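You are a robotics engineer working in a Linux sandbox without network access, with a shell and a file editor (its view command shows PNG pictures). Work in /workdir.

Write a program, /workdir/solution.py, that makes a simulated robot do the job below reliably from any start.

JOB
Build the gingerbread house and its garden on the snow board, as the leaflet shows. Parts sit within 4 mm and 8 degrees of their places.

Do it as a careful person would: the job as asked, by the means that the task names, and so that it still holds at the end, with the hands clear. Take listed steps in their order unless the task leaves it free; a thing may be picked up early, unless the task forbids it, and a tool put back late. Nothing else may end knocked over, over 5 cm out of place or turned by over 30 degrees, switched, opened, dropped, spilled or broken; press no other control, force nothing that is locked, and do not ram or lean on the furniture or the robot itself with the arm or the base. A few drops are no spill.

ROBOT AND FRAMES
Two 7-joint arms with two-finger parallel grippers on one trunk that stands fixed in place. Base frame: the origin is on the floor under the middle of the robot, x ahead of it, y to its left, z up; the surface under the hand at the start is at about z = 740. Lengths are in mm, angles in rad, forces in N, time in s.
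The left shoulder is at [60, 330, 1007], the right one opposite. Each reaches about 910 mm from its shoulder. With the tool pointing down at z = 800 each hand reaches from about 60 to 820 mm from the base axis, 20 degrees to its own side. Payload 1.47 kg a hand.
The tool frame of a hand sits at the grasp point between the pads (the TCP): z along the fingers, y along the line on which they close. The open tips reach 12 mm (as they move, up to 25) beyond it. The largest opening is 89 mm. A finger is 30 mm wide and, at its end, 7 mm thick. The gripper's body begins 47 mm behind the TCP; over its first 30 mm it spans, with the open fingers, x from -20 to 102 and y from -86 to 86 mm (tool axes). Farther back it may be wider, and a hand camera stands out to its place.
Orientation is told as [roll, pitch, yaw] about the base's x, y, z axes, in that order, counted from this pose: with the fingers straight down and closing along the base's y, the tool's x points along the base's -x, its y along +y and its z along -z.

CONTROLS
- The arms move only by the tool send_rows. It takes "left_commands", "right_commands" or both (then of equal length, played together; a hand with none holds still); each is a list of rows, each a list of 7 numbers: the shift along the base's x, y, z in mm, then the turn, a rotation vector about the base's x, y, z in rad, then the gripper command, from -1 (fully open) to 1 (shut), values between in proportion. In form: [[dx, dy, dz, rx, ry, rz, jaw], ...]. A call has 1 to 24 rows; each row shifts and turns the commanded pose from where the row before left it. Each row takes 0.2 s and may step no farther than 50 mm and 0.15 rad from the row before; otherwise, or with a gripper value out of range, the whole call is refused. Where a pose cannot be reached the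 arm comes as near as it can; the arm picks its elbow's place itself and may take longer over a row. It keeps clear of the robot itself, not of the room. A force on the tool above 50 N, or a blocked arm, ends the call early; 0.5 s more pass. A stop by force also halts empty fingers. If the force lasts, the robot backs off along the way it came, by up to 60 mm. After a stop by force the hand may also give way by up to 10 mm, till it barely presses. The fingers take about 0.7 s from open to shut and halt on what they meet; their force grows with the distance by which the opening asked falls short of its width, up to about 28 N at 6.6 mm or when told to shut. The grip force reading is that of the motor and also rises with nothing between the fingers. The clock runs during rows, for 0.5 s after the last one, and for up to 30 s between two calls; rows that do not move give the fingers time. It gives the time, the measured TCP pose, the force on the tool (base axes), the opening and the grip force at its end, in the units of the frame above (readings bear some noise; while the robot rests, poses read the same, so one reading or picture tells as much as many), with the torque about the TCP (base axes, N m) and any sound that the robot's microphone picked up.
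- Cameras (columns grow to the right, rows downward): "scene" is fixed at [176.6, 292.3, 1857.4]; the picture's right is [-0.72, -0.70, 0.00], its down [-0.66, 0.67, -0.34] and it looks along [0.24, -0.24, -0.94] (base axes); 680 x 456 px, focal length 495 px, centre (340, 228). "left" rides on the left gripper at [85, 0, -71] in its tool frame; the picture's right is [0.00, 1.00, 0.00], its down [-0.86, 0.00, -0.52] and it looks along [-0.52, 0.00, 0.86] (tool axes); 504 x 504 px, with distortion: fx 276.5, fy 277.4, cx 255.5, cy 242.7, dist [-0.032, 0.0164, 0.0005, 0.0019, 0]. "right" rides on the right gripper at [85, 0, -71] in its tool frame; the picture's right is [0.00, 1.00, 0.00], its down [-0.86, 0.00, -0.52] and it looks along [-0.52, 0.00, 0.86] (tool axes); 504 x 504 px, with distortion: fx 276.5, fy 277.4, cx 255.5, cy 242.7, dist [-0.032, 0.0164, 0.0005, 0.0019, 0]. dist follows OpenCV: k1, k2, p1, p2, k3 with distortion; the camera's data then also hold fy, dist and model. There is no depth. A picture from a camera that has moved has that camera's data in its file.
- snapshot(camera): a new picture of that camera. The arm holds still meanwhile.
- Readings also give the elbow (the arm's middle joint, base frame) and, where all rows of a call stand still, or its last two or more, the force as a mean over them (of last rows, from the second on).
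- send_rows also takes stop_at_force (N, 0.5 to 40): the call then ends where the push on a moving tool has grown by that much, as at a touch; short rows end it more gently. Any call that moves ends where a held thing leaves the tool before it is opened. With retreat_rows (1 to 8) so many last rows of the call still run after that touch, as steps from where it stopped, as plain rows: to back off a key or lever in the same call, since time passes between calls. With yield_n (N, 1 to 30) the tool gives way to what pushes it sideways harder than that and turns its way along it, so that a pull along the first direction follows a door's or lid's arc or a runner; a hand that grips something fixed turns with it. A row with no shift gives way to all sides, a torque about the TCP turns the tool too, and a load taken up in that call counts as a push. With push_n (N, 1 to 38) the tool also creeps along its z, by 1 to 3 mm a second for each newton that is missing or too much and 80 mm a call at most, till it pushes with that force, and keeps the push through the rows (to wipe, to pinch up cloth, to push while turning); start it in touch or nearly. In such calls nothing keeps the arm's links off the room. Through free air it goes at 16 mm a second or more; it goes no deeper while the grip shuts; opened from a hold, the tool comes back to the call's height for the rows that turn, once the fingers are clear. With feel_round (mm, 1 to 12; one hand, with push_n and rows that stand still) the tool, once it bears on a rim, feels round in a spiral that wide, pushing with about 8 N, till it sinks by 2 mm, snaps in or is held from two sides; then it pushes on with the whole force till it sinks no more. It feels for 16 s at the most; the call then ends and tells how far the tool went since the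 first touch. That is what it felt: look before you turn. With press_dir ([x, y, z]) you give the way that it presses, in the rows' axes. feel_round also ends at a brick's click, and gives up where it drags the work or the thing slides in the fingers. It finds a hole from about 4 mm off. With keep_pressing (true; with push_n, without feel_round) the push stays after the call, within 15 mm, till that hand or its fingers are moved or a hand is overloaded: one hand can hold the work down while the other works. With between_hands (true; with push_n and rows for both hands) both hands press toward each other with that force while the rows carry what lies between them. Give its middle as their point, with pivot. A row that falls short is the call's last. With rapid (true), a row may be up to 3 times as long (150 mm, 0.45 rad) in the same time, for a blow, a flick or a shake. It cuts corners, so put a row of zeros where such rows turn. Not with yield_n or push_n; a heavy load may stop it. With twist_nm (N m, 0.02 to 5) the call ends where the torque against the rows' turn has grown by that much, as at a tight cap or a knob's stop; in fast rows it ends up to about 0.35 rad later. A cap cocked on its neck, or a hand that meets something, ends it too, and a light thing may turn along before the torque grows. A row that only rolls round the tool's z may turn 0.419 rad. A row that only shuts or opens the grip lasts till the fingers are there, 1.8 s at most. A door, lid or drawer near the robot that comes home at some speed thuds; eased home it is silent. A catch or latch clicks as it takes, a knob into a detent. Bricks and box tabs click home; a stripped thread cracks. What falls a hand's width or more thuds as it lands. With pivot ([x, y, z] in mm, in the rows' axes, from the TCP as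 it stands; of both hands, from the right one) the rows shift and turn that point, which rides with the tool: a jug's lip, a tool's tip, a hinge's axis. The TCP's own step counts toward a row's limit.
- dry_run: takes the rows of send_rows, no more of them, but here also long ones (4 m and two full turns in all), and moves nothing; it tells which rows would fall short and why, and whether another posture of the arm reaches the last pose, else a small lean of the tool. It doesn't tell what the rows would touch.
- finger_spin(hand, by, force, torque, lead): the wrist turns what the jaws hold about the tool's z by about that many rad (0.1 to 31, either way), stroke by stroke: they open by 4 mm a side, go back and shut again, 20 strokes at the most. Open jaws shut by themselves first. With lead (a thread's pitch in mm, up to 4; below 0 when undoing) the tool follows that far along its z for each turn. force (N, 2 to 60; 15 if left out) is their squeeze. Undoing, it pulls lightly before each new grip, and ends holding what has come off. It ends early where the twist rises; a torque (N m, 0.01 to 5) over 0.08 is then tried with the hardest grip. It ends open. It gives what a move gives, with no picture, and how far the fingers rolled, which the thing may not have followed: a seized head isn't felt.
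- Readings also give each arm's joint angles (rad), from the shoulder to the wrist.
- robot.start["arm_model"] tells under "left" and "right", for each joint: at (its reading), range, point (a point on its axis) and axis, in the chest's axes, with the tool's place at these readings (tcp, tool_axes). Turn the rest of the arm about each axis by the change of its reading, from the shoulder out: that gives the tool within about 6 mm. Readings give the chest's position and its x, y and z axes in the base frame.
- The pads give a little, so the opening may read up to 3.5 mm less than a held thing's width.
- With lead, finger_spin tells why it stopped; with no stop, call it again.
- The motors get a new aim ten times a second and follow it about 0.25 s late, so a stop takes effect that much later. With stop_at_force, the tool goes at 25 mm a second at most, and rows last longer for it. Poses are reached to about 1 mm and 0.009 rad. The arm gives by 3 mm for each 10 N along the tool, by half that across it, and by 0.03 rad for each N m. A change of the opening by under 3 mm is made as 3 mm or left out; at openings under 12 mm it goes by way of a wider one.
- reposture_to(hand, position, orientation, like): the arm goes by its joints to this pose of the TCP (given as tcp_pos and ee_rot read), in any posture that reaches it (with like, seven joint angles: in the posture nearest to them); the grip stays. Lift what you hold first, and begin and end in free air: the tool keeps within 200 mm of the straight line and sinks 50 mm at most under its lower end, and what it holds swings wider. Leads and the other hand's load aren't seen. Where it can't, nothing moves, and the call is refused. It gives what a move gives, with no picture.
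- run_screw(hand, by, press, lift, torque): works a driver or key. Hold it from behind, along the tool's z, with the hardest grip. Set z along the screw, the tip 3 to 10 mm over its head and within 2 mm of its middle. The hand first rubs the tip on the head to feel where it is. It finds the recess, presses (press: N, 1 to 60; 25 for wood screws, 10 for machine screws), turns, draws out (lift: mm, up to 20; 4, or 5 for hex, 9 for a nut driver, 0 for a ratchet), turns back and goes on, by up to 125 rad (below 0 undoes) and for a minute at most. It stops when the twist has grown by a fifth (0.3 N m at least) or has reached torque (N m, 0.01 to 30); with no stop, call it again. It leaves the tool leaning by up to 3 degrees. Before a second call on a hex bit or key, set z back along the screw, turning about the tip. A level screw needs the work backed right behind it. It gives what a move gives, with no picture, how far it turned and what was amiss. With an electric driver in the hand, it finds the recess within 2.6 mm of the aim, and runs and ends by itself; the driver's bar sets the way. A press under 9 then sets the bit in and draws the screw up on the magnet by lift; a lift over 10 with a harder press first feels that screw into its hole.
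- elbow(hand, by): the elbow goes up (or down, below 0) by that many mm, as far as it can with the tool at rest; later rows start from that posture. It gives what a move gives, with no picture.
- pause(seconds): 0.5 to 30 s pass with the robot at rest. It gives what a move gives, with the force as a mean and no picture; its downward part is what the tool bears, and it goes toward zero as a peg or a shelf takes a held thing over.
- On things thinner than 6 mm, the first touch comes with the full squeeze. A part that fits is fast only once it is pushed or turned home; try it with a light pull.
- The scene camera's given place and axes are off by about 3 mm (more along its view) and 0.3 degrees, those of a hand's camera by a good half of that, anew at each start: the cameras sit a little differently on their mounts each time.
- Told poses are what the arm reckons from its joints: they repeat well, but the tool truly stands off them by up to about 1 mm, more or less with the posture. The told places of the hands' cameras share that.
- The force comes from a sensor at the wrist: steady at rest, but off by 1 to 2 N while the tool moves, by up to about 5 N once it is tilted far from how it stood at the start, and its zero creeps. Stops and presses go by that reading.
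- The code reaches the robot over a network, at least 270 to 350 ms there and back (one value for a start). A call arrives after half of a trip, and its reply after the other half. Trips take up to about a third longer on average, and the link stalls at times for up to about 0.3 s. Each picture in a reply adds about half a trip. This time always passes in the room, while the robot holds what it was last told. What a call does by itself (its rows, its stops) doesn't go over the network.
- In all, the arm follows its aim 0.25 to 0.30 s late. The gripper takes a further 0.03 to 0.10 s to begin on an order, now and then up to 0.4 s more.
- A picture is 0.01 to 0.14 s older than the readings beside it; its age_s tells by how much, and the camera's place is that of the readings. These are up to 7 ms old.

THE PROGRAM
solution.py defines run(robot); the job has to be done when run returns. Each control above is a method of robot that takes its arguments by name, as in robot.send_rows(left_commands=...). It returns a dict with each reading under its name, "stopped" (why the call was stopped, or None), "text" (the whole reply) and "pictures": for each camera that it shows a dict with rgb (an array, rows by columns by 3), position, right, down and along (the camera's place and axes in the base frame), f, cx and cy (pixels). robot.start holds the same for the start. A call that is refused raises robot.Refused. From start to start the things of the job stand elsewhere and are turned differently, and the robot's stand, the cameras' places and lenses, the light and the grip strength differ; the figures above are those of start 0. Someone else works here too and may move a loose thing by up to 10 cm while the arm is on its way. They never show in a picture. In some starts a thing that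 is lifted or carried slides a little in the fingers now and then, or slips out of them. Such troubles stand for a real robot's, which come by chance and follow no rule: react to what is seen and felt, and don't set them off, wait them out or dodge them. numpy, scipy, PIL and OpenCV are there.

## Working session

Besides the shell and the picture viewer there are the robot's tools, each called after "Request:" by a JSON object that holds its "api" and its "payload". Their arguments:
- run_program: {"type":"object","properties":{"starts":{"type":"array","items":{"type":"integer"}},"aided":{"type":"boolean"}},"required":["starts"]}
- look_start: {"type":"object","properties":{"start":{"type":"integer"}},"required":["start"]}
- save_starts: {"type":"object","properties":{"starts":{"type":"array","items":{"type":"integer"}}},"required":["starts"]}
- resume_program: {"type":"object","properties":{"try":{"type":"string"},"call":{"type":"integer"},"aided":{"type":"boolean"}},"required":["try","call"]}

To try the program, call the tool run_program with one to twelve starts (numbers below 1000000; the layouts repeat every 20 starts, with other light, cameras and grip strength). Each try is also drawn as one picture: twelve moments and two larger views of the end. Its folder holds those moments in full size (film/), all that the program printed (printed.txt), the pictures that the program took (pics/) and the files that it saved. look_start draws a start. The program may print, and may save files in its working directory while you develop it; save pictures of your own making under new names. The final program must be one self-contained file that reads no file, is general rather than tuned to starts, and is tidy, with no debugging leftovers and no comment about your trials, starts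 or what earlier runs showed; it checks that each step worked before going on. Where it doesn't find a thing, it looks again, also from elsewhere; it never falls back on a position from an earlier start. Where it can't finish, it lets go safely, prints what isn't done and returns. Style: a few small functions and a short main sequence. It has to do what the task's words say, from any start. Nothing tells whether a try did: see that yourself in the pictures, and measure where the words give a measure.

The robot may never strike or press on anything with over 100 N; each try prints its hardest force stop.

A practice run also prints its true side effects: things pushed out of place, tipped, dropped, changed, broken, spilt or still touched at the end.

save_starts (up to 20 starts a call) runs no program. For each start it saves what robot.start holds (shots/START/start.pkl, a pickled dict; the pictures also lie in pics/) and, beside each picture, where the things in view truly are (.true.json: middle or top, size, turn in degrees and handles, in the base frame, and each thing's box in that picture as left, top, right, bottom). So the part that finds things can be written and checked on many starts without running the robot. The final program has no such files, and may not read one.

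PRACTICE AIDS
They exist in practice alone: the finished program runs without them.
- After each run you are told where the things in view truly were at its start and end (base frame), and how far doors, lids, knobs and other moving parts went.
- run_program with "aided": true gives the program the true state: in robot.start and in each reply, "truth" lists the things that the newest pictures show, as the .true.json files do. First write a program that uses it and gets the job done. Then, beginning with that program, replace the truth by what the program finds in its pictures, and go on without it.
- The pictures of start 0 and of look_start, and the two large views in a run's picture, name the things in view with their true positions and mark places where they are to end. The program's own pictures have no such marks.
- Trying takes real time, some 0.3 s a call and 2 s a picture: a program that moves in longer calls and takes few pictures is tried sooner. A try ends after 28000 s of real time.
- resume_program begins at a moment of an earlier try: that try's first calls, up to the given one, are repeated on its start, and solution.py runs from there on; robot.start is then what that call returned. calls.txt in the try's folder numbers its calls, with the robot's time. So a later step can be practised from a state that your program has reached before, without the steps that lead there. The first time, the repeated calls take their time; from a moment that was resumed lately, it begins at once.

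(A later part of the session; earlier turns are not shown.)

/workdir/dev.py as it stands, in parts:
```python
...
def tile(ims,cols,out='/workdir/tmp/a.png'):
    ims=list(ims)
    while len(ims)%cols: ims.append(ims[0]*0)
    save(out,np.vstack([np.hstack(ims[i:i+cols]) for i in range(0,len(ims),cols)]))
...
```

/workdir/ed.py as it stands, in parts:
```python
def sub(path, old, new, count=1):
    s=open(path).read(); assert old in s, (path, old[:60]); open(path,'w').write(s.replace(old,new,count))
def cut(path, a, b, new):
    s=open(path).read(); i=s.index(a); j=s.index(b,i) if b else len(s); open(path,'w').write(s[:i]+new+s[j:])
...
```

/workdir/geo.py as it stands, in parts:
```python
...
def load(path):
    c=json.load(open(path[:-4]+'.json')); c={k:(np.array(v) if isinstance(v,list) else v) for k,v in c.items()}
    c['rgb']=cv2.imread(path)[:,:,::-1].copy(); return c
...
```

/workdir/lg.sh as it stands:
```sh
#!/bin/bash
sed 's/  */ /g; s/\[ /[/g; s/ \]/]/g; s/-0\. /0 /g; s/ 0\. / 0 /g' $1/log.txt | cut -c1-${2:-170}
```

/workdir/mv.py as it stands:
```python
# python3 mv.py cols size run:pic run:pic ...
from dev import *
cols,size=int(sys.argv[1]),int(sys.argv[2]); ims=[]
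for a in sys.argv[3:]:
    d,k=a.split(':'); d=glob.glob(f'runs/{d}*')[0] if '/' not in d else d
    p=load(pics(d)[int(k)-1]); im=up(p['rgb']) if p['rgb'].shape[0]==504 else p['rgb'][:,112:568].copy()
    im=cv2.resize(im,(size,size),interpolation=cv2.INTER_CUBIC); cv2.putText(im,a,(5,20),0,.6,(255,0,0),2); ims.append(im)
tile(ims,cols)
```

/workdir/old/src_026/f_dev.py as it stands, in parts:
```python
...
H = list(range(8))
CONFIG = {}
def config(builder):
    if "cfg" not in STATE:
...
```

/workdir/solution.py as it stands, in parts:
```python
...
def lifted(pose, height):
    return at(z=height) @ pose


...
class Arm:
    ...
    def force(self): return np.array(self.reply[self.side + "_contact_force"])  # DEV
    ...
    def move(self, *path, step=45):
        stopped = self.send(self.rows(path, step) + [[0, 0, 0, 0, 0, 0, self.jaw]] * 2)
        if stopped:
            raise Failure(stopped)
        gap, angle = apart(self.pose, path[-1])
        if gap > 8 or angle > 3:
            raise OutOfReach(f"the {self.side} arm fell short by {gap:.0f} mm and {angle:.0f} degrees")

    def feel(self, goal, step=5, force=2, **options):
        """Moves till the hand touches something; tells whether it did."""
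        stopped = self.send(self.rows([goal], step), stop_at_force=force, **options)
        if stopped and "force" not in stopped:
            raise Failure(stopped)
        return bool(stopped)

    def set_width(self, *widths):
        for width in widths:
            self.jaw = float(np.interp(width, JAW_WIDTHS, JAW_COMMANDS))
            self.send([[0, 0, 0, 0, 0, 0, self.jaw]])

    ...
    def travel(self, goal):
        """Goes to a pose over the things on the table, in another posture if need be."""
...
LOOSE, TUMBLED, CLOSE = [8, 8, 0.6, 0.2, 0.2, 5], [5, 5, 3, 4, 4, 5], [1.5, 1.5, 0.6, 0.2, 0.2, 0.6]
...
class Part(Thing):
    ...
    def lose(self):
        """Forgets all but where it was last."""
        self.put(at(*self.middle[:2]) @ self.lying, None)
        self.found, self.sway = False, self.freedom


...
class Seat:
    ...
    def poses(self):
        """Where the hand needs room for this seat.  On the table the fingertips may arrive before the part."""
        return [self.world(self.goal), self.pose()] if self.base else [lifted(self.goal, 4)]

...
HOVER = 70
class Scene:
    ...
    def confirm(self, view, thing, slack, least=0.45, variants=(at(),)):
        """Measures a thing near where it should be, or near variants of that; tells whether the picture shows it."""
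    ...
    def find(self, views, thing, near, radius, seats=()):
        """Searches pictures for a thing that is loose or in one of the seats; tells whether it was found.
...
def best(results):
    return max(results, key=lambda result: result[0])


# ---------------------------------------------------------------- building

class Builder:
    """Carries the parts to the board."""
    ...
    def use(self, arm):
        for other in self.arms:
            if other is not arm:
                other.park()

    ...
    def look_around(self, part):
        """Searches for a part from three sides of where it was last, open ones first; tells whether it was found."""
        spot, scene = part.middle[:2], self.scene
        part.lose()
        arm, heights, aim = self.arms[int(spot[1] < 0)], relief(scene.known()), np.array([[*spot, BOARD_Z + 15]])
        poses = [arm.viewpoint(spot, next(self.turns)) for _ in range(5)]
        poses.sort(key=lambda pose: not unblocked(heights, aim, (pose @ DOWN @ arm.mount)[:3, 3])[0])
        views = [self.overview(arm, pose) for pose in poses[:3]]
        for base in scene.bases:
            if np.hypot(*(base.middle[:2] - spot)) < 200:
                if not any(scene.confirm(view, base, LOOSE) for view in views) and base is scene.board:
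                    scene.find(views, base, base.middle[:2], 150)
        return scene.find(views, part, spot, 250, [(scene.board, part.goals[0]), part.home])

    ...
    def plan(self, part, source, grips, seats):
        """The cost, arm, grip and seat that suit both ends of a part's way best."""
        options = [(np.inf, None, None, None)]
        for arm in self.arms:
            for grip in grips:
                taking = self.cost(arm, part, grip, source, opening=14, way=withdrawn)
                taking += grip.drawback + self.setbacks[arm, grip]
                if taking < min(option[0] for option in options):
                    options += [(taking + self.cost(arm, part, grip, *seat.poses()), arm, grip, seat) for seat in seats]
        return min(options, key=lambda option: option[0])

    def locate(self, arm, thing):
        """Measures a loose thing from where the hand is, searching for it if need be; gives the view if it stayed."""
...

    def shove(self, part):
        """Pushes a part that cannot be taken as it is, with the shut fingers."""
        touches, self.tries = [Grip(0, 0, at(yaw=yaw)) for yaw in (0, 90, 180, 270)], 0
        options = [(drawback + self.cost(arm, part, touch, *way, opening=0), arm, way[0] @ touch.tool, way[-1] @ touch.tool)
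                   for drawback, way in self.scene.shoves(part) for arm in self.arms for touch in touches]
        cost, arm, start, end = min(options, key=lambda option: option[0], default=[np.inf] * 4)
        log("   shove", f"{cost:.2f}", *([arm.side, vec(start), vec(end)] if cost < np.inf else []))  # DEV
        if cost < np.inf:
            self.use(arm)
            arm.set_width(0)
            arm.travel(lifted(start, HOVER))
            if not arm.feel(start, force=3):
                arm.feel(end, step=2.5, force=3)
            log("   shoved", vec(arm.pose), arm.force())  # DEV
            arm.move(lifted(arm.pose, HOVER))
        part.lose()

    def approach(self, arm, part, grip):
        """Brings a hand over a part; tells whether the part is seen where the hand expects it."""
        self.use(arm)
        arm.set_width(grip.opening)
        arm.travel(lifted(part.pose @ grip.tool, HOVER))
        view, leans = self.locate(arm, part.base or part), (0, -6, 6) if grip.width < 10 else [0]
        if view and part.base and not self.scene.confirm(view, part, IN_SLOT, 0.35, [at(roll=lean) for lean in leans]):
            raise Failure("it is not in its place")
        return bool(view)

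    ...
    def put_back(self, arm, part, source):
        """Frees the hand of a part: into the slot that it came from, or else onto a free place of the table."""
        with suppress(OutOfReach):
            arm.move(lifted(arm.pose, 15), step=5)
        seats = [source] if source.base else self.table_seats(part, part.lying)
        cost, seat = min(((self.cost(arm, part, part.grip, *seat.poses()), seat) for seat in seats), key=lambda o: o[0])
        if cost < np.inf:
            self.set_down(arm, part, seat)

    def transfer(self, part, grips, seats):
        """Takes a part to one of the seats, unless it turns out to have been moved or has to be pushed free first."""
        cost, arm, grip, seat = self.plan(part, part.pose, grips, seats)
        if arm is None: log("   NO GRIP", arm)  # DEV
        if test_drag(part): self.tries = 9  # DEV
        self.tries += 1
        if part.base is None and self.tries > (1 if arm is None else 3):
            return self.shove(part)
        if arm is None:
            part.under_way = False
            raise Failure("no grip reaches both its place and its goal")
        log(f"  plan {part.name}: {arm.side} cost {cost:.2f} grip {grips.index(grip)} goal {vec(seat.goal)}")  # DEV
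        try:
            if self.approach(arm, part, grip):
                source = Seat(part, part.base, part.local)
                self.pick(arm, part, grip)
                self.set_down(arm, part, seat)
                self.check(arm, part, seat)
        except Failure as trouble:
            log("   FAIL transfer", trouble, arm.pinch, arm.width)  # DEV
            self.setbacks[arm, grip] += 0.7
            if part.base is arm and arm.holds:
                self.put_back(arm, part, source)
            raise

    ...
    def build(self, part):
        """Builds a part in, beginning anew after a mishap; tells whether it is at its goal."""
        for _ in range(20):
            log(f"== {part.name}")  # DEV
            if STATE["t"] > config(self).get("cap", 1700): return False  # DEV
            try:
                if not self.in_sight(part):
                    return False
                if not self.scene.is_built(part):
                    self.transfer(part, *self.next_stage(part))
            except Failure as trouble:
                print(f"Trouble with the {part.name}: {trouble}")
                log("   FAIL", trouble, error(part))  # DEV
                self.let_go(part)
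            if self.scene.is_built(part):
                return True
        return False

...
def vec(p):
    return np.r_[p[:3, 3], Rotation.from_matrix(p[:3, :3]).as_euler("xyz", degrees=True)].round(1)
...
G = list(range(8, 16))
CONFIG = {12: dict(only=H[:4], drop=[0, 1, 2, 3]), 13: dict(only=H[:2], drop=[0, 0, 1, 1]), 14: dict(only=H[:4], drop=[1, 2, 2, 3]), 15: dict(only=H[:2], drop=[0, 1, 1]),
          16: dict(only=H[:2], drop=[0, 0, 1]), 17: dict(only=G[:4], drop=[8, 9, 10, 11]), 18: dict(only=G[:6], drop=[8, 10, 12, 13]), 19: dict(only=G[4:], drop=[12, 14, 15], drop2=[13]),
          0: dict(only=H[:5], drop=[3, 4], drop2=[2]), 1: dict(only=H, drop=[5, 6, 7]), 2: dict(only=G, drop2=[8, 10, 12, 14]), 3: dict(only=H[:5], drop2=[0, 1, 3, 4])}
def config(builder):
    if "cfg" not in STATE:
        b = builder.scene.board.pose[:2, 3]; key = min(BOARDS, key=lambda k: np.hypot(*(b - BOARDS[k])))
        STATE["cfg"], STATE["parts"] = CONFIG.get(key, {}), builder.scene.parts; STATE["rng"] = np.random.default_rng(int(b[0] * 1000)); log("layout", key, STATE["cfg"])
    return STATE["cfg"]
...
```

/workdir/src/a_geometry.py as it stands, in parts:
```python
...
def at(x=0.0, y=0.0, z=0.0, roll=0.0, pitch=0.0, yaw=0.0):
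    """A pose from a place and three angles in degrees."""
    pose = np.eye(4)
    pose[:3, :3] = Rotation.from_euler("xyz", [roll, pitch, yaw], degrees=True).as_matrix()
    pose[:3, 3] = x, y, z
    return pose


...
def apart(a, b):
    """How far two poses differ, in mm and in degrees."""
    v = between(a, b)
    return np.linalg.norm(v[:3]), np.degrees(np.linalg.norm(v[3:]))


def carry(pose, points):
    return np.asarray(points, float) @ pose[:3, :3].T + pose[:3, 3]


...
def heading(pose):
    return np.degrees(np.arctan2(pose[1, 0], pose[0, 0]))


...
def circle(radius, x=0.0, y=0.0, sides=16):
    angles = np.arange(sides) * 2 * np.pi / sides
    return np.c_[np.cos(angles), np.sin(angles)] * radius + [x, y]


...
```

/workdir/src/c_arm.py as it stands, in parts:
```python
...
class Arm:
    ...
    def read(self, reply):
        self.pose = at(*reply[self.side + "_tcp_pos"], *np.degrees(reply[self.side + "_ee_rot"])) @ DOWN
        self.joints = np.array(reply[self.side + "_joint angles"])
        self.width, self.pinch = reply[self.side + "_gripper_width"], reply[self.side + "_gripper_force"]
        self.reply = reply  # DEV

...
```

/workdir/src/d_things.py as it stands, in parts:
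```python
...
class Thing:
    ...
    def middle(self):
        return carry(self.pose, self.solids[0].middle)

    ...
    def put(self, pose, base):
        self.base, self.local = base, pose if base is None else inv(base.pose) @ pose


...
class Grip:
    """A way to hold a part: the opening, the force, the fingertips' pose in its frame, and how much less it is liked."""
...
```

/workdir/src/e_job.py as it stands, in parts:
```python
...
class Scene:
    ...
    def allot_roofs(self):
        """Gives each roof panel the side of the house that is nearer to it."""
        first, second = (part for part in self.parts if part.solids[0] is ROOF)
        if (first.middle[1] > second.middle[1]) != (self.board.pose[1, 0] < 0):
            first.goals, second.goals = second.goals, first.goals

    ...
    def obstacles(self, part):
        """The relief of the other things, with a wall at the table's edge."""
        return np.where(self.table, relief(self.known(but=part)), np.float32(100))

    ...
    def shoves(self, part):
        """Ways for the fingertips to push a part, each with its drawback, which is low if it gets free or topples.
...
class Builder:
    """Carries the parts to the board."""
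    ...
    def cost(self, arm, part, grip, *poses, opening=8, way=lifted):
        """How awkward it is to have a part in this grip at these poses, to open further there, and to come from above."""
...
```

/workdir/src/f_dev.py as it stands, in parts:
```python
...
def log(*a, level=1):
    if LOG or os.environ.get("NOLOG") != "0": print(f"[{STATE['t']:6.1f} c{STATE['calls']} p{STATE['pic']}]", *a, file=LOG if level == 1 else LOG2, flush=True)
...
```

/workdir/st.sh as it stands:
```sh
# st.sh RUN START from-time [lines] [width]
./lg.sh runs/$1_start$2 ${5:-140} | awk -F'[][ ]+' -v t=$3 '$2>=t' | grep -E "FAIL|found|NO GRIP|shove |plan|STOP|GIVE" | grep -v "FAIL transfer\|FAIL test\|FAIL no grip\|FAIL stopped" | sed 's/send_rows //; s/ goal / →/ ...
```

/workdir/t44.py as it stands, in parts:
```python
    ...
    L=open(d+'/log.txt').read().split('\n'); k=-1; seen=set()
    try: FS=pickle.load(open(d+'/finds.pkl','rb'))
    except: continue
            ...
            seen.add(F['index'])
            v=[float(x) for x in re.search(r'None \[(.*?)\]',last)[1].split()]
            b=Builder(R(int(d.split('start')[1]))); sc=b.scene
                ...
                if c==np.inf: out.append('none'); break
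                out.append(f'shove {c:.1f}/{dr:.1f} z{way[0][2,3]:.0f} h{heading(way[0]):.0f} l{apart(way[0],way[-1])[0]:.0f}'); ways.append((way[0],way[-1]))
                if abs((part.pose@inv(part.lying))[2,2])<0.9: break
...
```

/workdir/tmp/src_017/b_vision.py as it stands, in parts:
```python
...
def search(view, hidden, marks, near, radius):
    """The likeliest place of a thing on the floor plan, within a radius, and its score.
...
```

View /workdir/tmp/a.png

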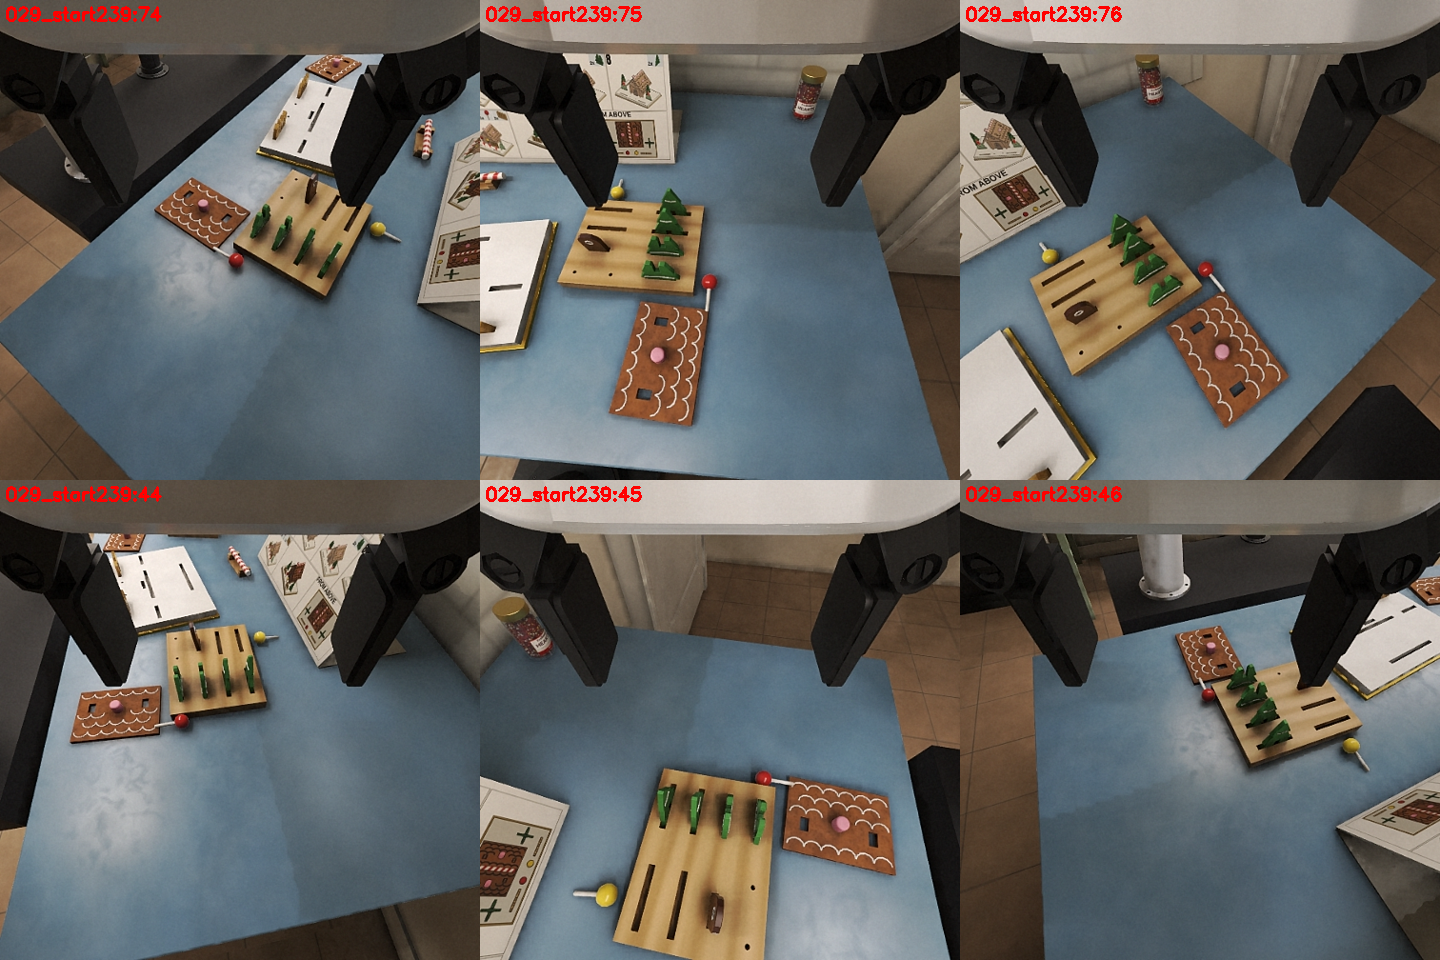

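```bash
cd /workdir && grep -E "shove|STOP" runs/029_start239/log.txt | tail -14 | cut -c1-200; echo; ./st.sh 029 234 0 70 170 | tail -42
```

```text
[ 636.0 c269 p26]    STOP send_rows test drop in row 1 of 4
[1052.5 c442 p43]    STOP send_rows test drop in row 3 of 24
[1136.8 c478 p49]    shove 3.00 right [ 410.2 -325.8  783.7  180.     0.   -60. ] [ 472.7 -434.1  783.7  180.     0.   -60. ]
[1180.9 c484 p49]    shoved [ 420.7 -345.6  783.9  179.9   -0.2  -59.8] [ 0.8  0.1 -1. ]
[1260.0 c519 p55]    shove 2.87 right [ 389.4 -341.8  769.9  180.     0.   -30. ] [ 497.7 -404.3  769.9  180.     0.   -30. ]
[1298.2 c523 p55]    shoved [ 389.7 -340.6  771.4  180.     0.1  -30. ] [ 0.6 -0.2 -0.7]
[1367.7 c555 p61]    shove 2.67 right [ 388.8 -341.4  770.   180.     0.   -30. ] [ 497.1 -403.9  770.   180.     0.   -30. ]
[1403.5 c559 p61]    shoved [ 389.6 -341.5  771.1 -179.9    0.   -30. ] [ 0.1 -0.1  0.1]
[1481.0 c595 p67]    shove 2.74 right [ 388.7 -341.5  770.   180.     0.   -30. ] [ 497. -404.  770.  180.    0.  -30.]
[1521.0 c600 p67]    shoved [ 388.9 -341.2  771.   179.9    0.   -30. ] [ 0.  -0.3  0.1]
[1593.6 c633 p73]    shove 3.02 right [ 388.4 -341.8  770.   180.     0.   -30. ] [ 496.7 -404.3  770.   180.     0.   -30. ]
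[1627.8 c637 p73]    shoved [ 389.1 -342.   771.3  179.9    0.2  -30. ] [ 0.2 -0.8 -0.6]
[1702.1 c671 p79]    shove 2.69 right [ 388.7 -341.6  770.5  180.     0.   -30. ] [ 496.9 -404.1  770.5  180.     0.   -30. ]
[1739.9 c676 p79]    shoved [ 389.3 -341.6  771.3  180.     0.   -30.1] [ 0.  -0.3  0.4]

[552.7 c228 p29] FAIL it is not in its place true: [-0.6 2.8 -8.4] yaw 1 tilt 41/59
[591.2 c247 p32] found side wall None [617.7 526.9 751.4 86.2 1.4 51.4] 0.19 true: [-13.5 24.2 -12.6] yaw 1 tilt 6/86
[591.2 c247 p32] plan side wall: left cost 5.99 grip 28 →[430. -400. 743. 90. 0 -90.]
[640.3 c255 p33] FAIL the fingers met something on the way down true: [-9.4 33.7 6.5] yaw -0 tilt 41/91
[672.8 c273 p36] found side wall None [657.7 481.9 767. 56.9 -0.2 -128.2] 0.25 true: [0.3 0.9 -5.8] yaw 0 tilt 41/57
[672.8 c273 p36] shove 0.01 left [582.3 512.5 812. 180. 0 -15.] [640.3 496.9 812. 180. 0 -15.]
[751.0 c298 p39] found side wall None [684.4 467.7 762.3 -29.2 0.6 51.1] 0.17 true: [0.3 0.4 -4.9] yaw -0 tilt 28/29
[751.0 c298 p39] plan side wall: left cost 1.86 grip 9 →[43. 23. 0 0. 0 90.]
[786.5 c308 p40] FAIL the fingers missed it true: [-2.2 -1.6 -5.2] yaw 5 tilt 28/29
[820.3 c326 p43] found side wall None [697. 455.5 762.8 -45.7 0.5 46.5] 0.26 true: [0.7 -2. 4.] yaw 1 tilt 29/46
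[820.3 c326 p43] plan side wall: left cost 1.61 grip 0 →[43. 23. 0 0. 0 -90.]
[854.0 c335 p44] FAIL the fingers met something on the way down true: [1.5 -2.3 5.] yaw 0 tilt 29/50
[892.6 c354 p47] found side wall None [699.5 456. 762.7 50.2 0.4 -133.4] 0.26 true: [0.4 5.5 -0.1] yaw 0 tilt 35/50
[892.6 c354 p47] plan side wall: left cost 2.07 grip 0 →[43. 23. 0 0. 0 -90.]
[917.8 c362 p48] FAIL the fingers met something on the way down true: [0.9 6.3 -1.] yaw 1 tilt 35/46
[954.2 c381 p51] found side wall None [700.8 454. 766.6 49.2 0.1 -133.6] 0.22 true: [0.2 0.9 -6.] yaw 1 tilt 41/49
[954.2 c381 p51] shove -0.27 left [649.8 504.3 817.7 180. 0 -45.] [692.2 461.8 817.7 180. 0 -45.]
[1021.9 c405 p54] found side wall None [732.8 421.4 772. 61.8 1.4 -135.] 0.28 true: [0.6 -1.1 -4.5] yaw 1 tilt 41/62
[1021.9 c405 p54] plan side wall: left cost 2.88 grip 0 →[43. 23. 0 0. 0 -90.]
[1041.8 c411 p55] FAIL it is not in its place true: [0.6 -1.1 -4.5] yaw 1 tilt 41/62
[1072.6 c428 p58] found side wall None [729.2 425.8 766.3 50.8 0.4 -134.9] 0.18 true: [1.3 2. -6.] yaw 1 tilt 41/51
[1072.6 c428 p58] plan side wall: left cost 2.94 grip 9 →[43. 23. 0 0. 0 90.]
[1111.5 c443 p59] STOP test drop in row 15 of 24
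[1139.9 c459 p62] found side wall None [491. 307.9 752.6 87.4 -3.6 137.5] 0.28 true: [-1.4 -3.8 -1.8] yaw 0 tilt 96/87
[1139.9 c459 p62] plan side wall: left cost 4.11 grip 18 →[55. -82. 50. 180. -90. 0.]
[1302.5 c526 p68] plan side wall: right cost 0.83 grip 12 →[440. -440. 740. 0 0. 0.]
[1386.7 c551 p69] plan side wall: right cost 0.41 grip 9 →[43. 23. 0 0. 0 90.]
[1448.8 c583 p73] plan side wall: left cost 0.29 grip 0 →[-43. 23. 0 0. 0 -90.]
[1469.0 c592 p74] found wall rack None [635.5 327.8 757.6 -0.2 -0.1 -86.5] 0.03 
[1511.6 c609 p76] found wall rack None [510.4 310.4 757.6 -0.2 -0.1 134.3] 0.09 
[1539.2 c623 p78] found wall rack None [513.7 327.3 757.6 -0.2 -0.1 114.7] 0.09 
[1566.0 c637 p80] found wall rack None [511. 291.3 757.6 -0.2 -0.1 134.4] 0.08 
[1566.0 c637 p80] FAIL the wall rack is not to be seen true: [39.4 14. -33.9] yaw 59 tilt 90/0
[1607.2 c655 p83] found side wall None [595.5 375.1 741.4 90.1 -0.1 -45.1] 1.20 true: [1.9 1.7 -0.6] yaw 0 tilt 90/90
[1607.2 c655 p83] NO GRIP None
[1607.2 c655 p83] shove inf
[1660.5 c670 p86] found side wall None [596.2 374.6 742.5 90. -0.1 -45.] 1.04 true: [1. 0.5 -0.4] yaw -0 tilt 90/90
[1660.5 c670 p86] NO GRIP None
[1722.4 c687 p89] found side wall None [596.3 374.8 741.8 90. 0 -45.1] 0.97 true: [1.1 1.2 -0.2] yaw 0 tilt 90/90
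[1722.4 c687 p89] NO GRIP None
[1722.4 c687 p89] shove inf
[1722.4 c687 p89] GIVE UP side wall
```

```bash
cd /workdir && export OMP_NUM_THREADS=1 && NOLOG=0 python3 mv.py 3 480 029_start234:34 029_start234:35 029_start234:36 029_start234:50 029_start234:51 029_start234:74
```

```text
(no output)
```

View /workdir/tmp/a.png

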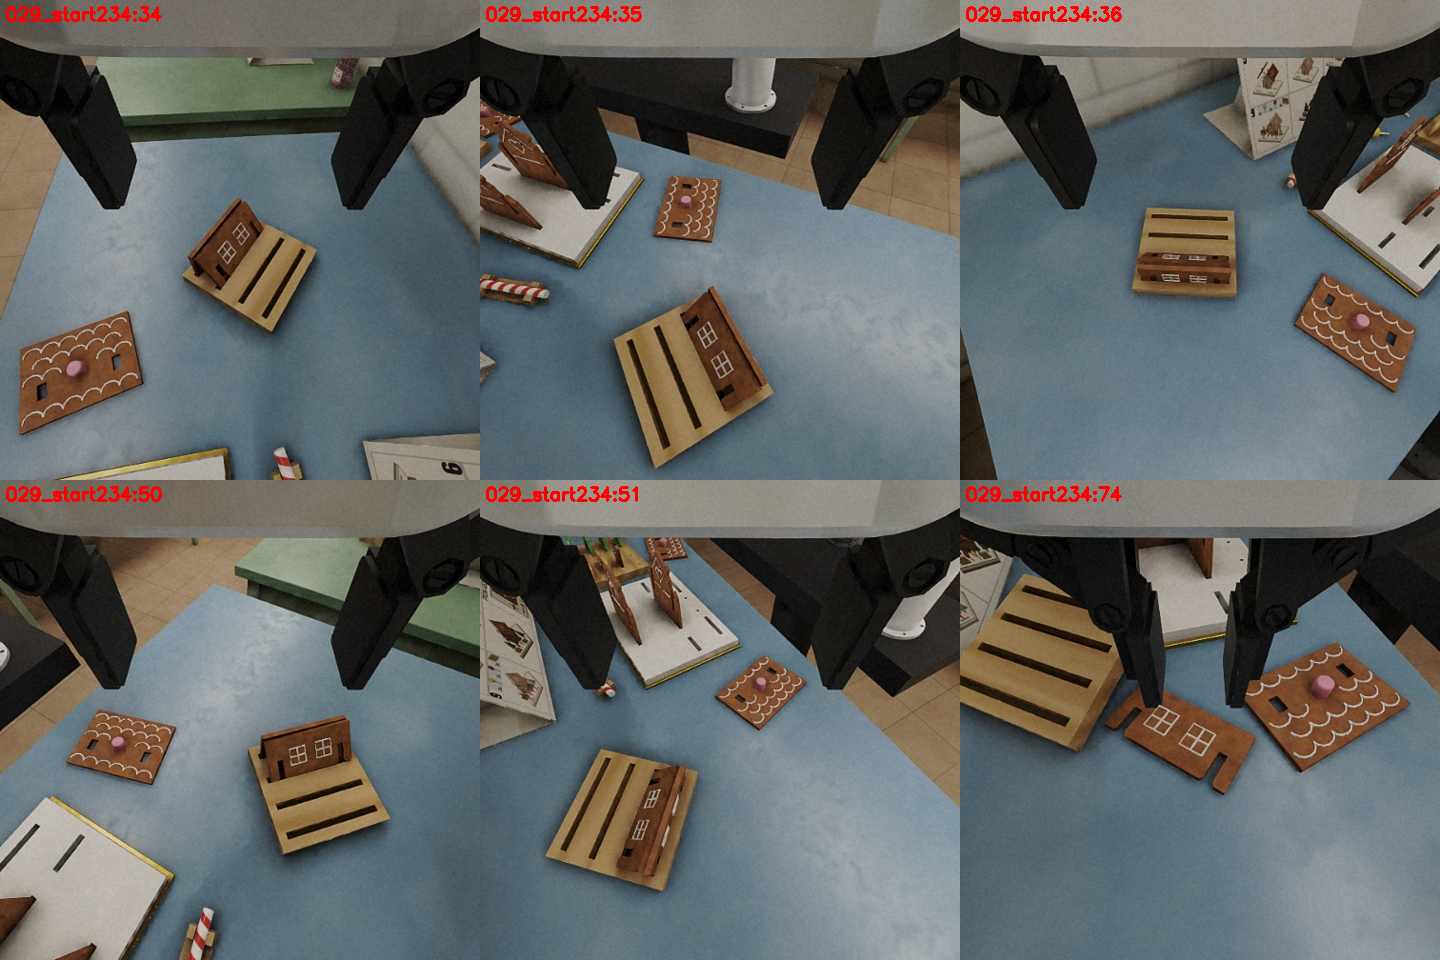

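```bash
cd /workdir && cat > t47.py <<'E'
# offline: shove options for the finds of a run:  t47.py RUNDIR k [k..]
from dev import *
import re
np.set_printoptions(precision=0, suppress=True)
class R(Fake):
    Refused=ValueError
d=sys.argv[1]
L=open(d+'/log.txt').read().split('\n'); FS=pickle.load(open(d+'/finds.pkl','rb')); k=-1
ims=[]
for i,l in enumerate(L):
    if '   found ' in l: k+=1; last=l
    if '   shove ' in l and 'None [' in last:
        F=FS[k]; v=[float(x) for x in re.search(r'None \[(.*?)\]',last)[1].split()]
        b=Builder(R(int(d.split('start')[1]))); sc=b.scene
        for t,(n,p,bs,f,sw) in zip(sc.things,F['things']):
            t.found,t.sway=f,sw
            t.put(p,None if bs is None else sc.things[bs])
        sc.allot_roofs()
        part=sc.things[F['index']]; part.put(at(*v),None); part.found=True; part.sway=part.freedom
        sc.table=np.zeros((700,550),bool); sc.table[50:650,125:500]=True
        touches=[Grip(0,0,at(yaw=yaw)) for yaw in (0,90,180,270)]
        o=sorted([(dr+min(b.cost(arm,part,t,*way,opening=0) for arm in b.arms for t in touches),dr,way) for dr,way in sc.shoves(part)],key=lambda o:o[0])
        print(l[:100]); print('  ',part.name,[f'{c:.1f}/{dr:.1f} z{way[0][2,3]:.0f} h{heading(way[0]):.0f} l{apart(way[0],way[-1])[0]:.0f}' for c,dr,way in o[:6]])
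        h=sc.obstacles(part); im=cv2.applyColorMap(np.uint8(np.clip(h*2.5,0,255)),cv2.COLORMAP_BONE)
        im=cv2.resize(im,None,fx=2,fy=2,interpolation=cv2.INTER_NEAREST)
        for p in carry(part.pose,part.points): cv2.circle(im,(int(p[0]),int(p[1]+700)),1,(255,int(np.clip((p[2]-740)*3,0,255)),0),-1)
        if o and o[0][0]<np.inf: a,e=o[0][2][0],o[0][2][-1]; cv2.arrowedLine(im,(int(a[0,3]),int(a[1,3]+700)),(int(e[0,3]),int(e[1,3]+700)),(0,255,0),2)
        x,y=part.middle[:2].astype(int); ims.append(im[y+550:y+850,x-150:x+150][::-1].copy())
        if len(ims)>=int(sys.argv[2]): break
tile(ims,3)
E
export OMP_NUM_THREADS=1; NOLOG=0 timeout 500 python3 t47.py runs/029_start234 3
```

```text
[ 395.2 c173 p21]    shove 9.31 left [571.9 308.1 807.2 180.    0.   75. ] [604.3 428.8 807.2 180.  
   side wall ['10.0/9.9 z783 h75 l125', '11.7/11.6 z783 h-105 l125', '13.0/12.9 z788 h105 l60', '13.2/13.2 z788 h-135 l60', '13.2/13.1 z788 h120 l60', '13.8/13.7 z788 h-150 l60']
[ 672.8 c273 p36]    shove 0.01 left [582.3 512.5 812.  180.    0.  -15. ] [640.3 496.9 812.  180.  
   side wall ['0.9/0.8 z787 h-30 l60', '0.9/0.9 z787 h-45 l125', '1.0/0.9 z787 h-30 l125', '1.0/1.0 z787 h-45 l60', '1.0/1.0 z787 h-60 l125', '1.1/1.0 z787 h-15 l60']
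[ 954.2 c381 p51]    shove -0.27 left [649.8 504.3 817.7 180.    0.  -45. ] [692.2 461.8 817.7 180. 
   side wall ['0.0/-0.0 z793 h-45 l60', '0.0/0.0 z793 h-60 l60', '0.1/0.1 z793 h-30 l60', '0.1/0.1 z793 h-75 l60', '0.3/0.3 z793 h-15 l60', '0.3/0.3 z793 h-90 l60']
```

View /workdir/tmp/a.png

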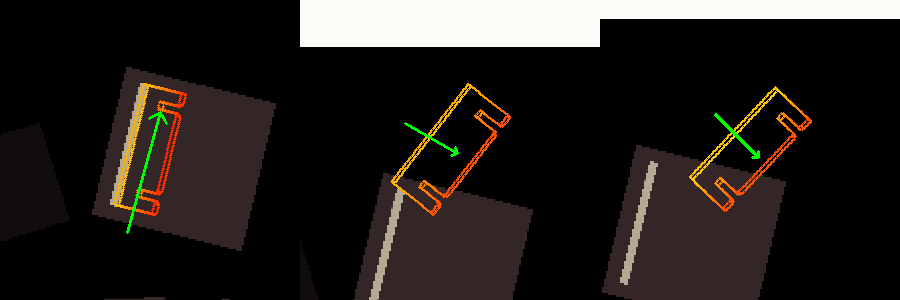

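```bash
cd /workdir && cp -r src old/src_029 && cat > tmp/e90.py <<'E'
from ed import *
sub(E,'''            if np.hypot(*(base.middle[:2] - spot)) < 200:
                if not any(scene.confirm(view, base, LOOSE) for view in views) and base is scene.board:
                    scene.find(views, base, base.middle[:2], 150)
''','''            if np.hypot(*(base.middle[:2] - spot)) < 200 and not any(scene.confirm(view, base, LOOSE) for view in views):
                base.found = scene.find(views, base, base.middle[:2], 150) or base is not scene.board
''')
cut(E,'''    def shove(self, part):''','''    def approach(''','''    def shove(self, part):
        """Pushes a part that cannot be taken as it is with the shut fingers, rather not a way that was blocked before."""
        self.tries, options = 0, [(np.inf, None, None, None, None)]
        for (drawback, way), arm, yaw in product(self.scene.shoves(part), self.arms, (0, 90, 180, 270)):
            touch, direction = Grip(0, 0, at(yaw=yaw)), round(heading(way[0]) / 45)
            cost = drawback + self.setbacks[part, direction] + self.cost(arm, part, touch, *way, opening=0)
            options.append((cost, arm, direction, way[0] @ touch.tool, way[-1] @ touch.tool))
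        _, arm, direction, start, end = cheapest(options)
        log("   shove", f"{_:.2f}", *([arm.side, vec(start), vec(end)] if arm else []))  # DEV
        if arm:
            self.use(arm)
            arm.set_width(0)
            arm.travel(lifted(start, HOVER))
            if arm.feel(start, force=3) or arm.feel(end, step=2.5, force=3):
                self.setbacks[part, direction] += 2
            log("   shoved", vec(arm.pose), arm.force())  # DEV
            arm.move(lifted(arm.pose, HOVER))
        part.lose()

''')
sub(E,'''    return max(results, key=lambda result: result[0])
''','''    return max(results, key=lambda result: result[0])


def cheapest(options):
    return min(options, key=lambda option: option[0])
''')
sub(E,'''                if taking < min(option[0] for option in options):''','''                if taking < cheapest(options)[0]:''')
sub(E,'''        return min(options, key=lambda option: option[0])

    def locate''','''        return cheapest(options)

    def locate''')
sub(E,'''min(((self.cost(arm, part, part.grip, *seat.poses()), seat) for seat in seats), key=lambda o: o[0])''','''cheapest((self.cost(arm, part, part.grip, *seat.poses()), seat) for seat in seats)''')
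sub(E,'''        cost, arm, grip, seat = self.plan(part, part.pose, grips, seats)''','''        _, arm, grip, seat = self.plan(part, part.pose, grips, seats)''')
sub(E,'''cost {cost:.2f} grip''','''cost {_:.2f} grip''')
sub(E,'''.get("cap", 1700)''','''.get("cap", 3000)''')
cut(F,'CONFIG = {','def config(','CONFIG = {}\n')
E
PYTHONPATH=. python3 tmp/e90.py && cat ed.py make.py && python3 make.py final && awk 'length>125{print FILENAME":"FNR": "length}' solution.py | wc -l && awk 'length>130{print FNR": "length": "$0}' solution.py; wc solution.py; python3 -m pyflakes solution.py 2>&1 | head
```

```text
def sub(path, old, new, count=1):
    s=open(path).read(); assert old in s, (path, old[:60]); open(path,'w').write(s.replace(old,new,count))
def cut(path, a, b, new):
    s=open(path).read(); i=s.index(a); j=s.index(b,i) if b else len(s); open(path,'w').write(s[:i]+new+s[j:])
A,B,C,D,E,F='src/a_geometry.py','src/b_vision.py','src/c_arm.py','src/d_things.py','src/e_job.py','src/f_dev.py'
import glob,re,sys
s=''.join(open(f).read() for f in sorted(glob.glob('/workdir/src/*.py')))
if 'final' in sys.argv:
    s=re.sub(r'\n*# DEV-BEGIN.*?# DEV-END\n','\n',s,flags=re.S)
    s=''.join(l for l in s.splitlines(True) if '# DEV' not in l)
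open('/workdir/solution.py','w').write(s); compile(s,'solution.py','exec'); print(s.count('\n'),'lines')
1500 lines
11
514: 134:         places = self.climb(places[np.argsort(-self.resting_merit(places))[:500]], self.resting_merit, steps, [1, 0.8, 0.6, 0.5, 0.4])
517: 137:         places = self.climb(np.vstack([self.distinct(places, 120, size / 2), turned, *hints]), merit, steps, np.geomspace(0.7, 0.15, 12))
1022: 136:             ranks = [rank for rank, (s, _) in enumerate(bodies, 1) if s is LEAFLET or any({colour, s.colour} <= kind for kind in ALIKE)]
 1500  9678 78213 solution.py
python3.13: No module named pyflakes
```

```bash
cd /workdir && awk 'length>120{print FNR": "length": "$0}' solution.py
```

```text
153: 127:         *(rectangle(length, 7.6, x, y) for length, x, y in [(121.2, 0, -22), (121.2, 0, 68), (33.2, 0, -35), (45.2, -113, -22),
161: 122: DRAWINGS = carry(at(roll=62), [(x + dx, y + dy, 0) for x, y in [(-145, 45), (-20, 55), (126, 55), (-145, 135), (-45, 135),
328: 122:         return view.project(carry(frame @ from_vector(state[:6]) @ np.diag([1, 1 + state[6], 1, 1]) @ inv(frame), points))
361: 122:     rise = np.tanh(2 * (sample(light, uv + 1.2 * normals) - sample(light, uv - 1.2 * normals))) * (1 - sample(hidden, uv))
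418: 121:     return cv2.fillConvexPoly(np.zeros(x.shape, np.uint8), cv2.convexHull(np.int32(seen)), 1) > 0 if len(seen) else False
493: 128:             trials = places[:, None] + self.random.normal(0, scale, (len(places), 10, 6)) * steps * (np.arange(10) > 0)[:, None]
508: 124:         """A few different likely places within a radius or near hints, and how doubtful they are for not having settled."""
511: 129:         places = np.vstack([[*near, self.height, 0, 0, 0], *(p[np.hypot(*(p[:, :2] - near).T) < radius][:3000] for p in places)])
512: 121:         size, merit = np.ptp(self.marks["blue"], axis=0).max() / 7, self.merit if self.sway.all() else self.resting_merit
514: 134:         places = self.climb(places[np.argsort(-self.resting_merit(places))[:500]], self.resting_merit, steps, [1, 0.8, 0.6, 0.5, 0.4])
517: 137:         places = self.climb(np.vstack([self.distinct(places, 120, size / 2), turned, *hints]), merit, steps, np.geomspace(0.7, 0.15, 12))
687: 128:             pose = self.forward(self.joints + s * (joints - self.joints))[0] if 0 < s < 1 else (goal if s else self.pose).copy()
785: 121:     """A way to hold a part: the opening, the force, the fingertips' pose in its frame, and how much less it is liked."""
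869: 127:             for grip in corner_grips(width, force, face @ spot @ at(pitch=-90, yaw=-90), inset, yaws, leans, 2.6 - inset / 10)]
882: 121:                     grips + rim_grips(force, [narrow], [0], (52, 44)), turning + face_grips(28) * (solid is DOOR), depth)
909: 122:         Part("candy stick", [CANE], at(z=758), None, [at(0, 23, 131, yaw=90) @ turn for turn in rolls], at(z=TABLE_Z + 6),
1014: 128:         return {colour: carry(inv(plan), np.random.default_rng(0).permutation(points)[:70]) for colour, points in marks.items()}
1017: 124:         """Where a view shows edges and these colours, other than on known things; those may stand in for the blue table."""
1019: 123:         bodies = sorted(((s, t.pose) for t in known for s in t.solids), key=lambda body: carry(body[1], body[0].middle)[2])
1020: 127:         topmost = np.max([0 * hand, *(rank * binary_fill_holes(view.cover([body])) for rank, body in enumerate(bodies, 1))], 0)
1022: 136:             ranks = [rank for rank, (s, _) in enumerate(bodies, 1) if s is LEAFLET or any({colour, s.colour} <= kind for kind in ALIKE)]
1060: 130:                  for base, local in seats if all(thing.sway) for roll in (-20, 0, 20) for pitch in (-70, -45, -20, 0, 20, 45, 70)]
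1129: 123:         points = np.vstack([carry(t.pose, np.r_[s.points[::2], s.inside[::2]]) for t in self.known(but) for s in t.solids])
1130: 124:         points = points[(np.linalg.norm(points - tool[:3, 3], axis=1) < 330) & (points[:, 2] > corners[..., 2].min() + 1.2)]
1185: 121:             if np.hypot(*(base.middle[:2] - spot)) < 200 and not any(scene.confirm(view, base, LOOSE) for view in views):
1204: 122:         """How awkward it is to have a part in this grip at these poses, to open further there, and to come from above."""
1209: 122:         gap = min(self.scene.clearance(tool, grip.width + opening, way, part) for tool in tools) if strain < np.inf else 0
1227: 122:             seen = scene.confirm(view, thing, thing.slack, 0.35 if all(thing.sway) else 0.45 if any(thing.sway) else 0.65)
1239: 122:         """Pushes a part that cannot be taken as it is with the shut fingers, rather not a way that was blocked before."""
```

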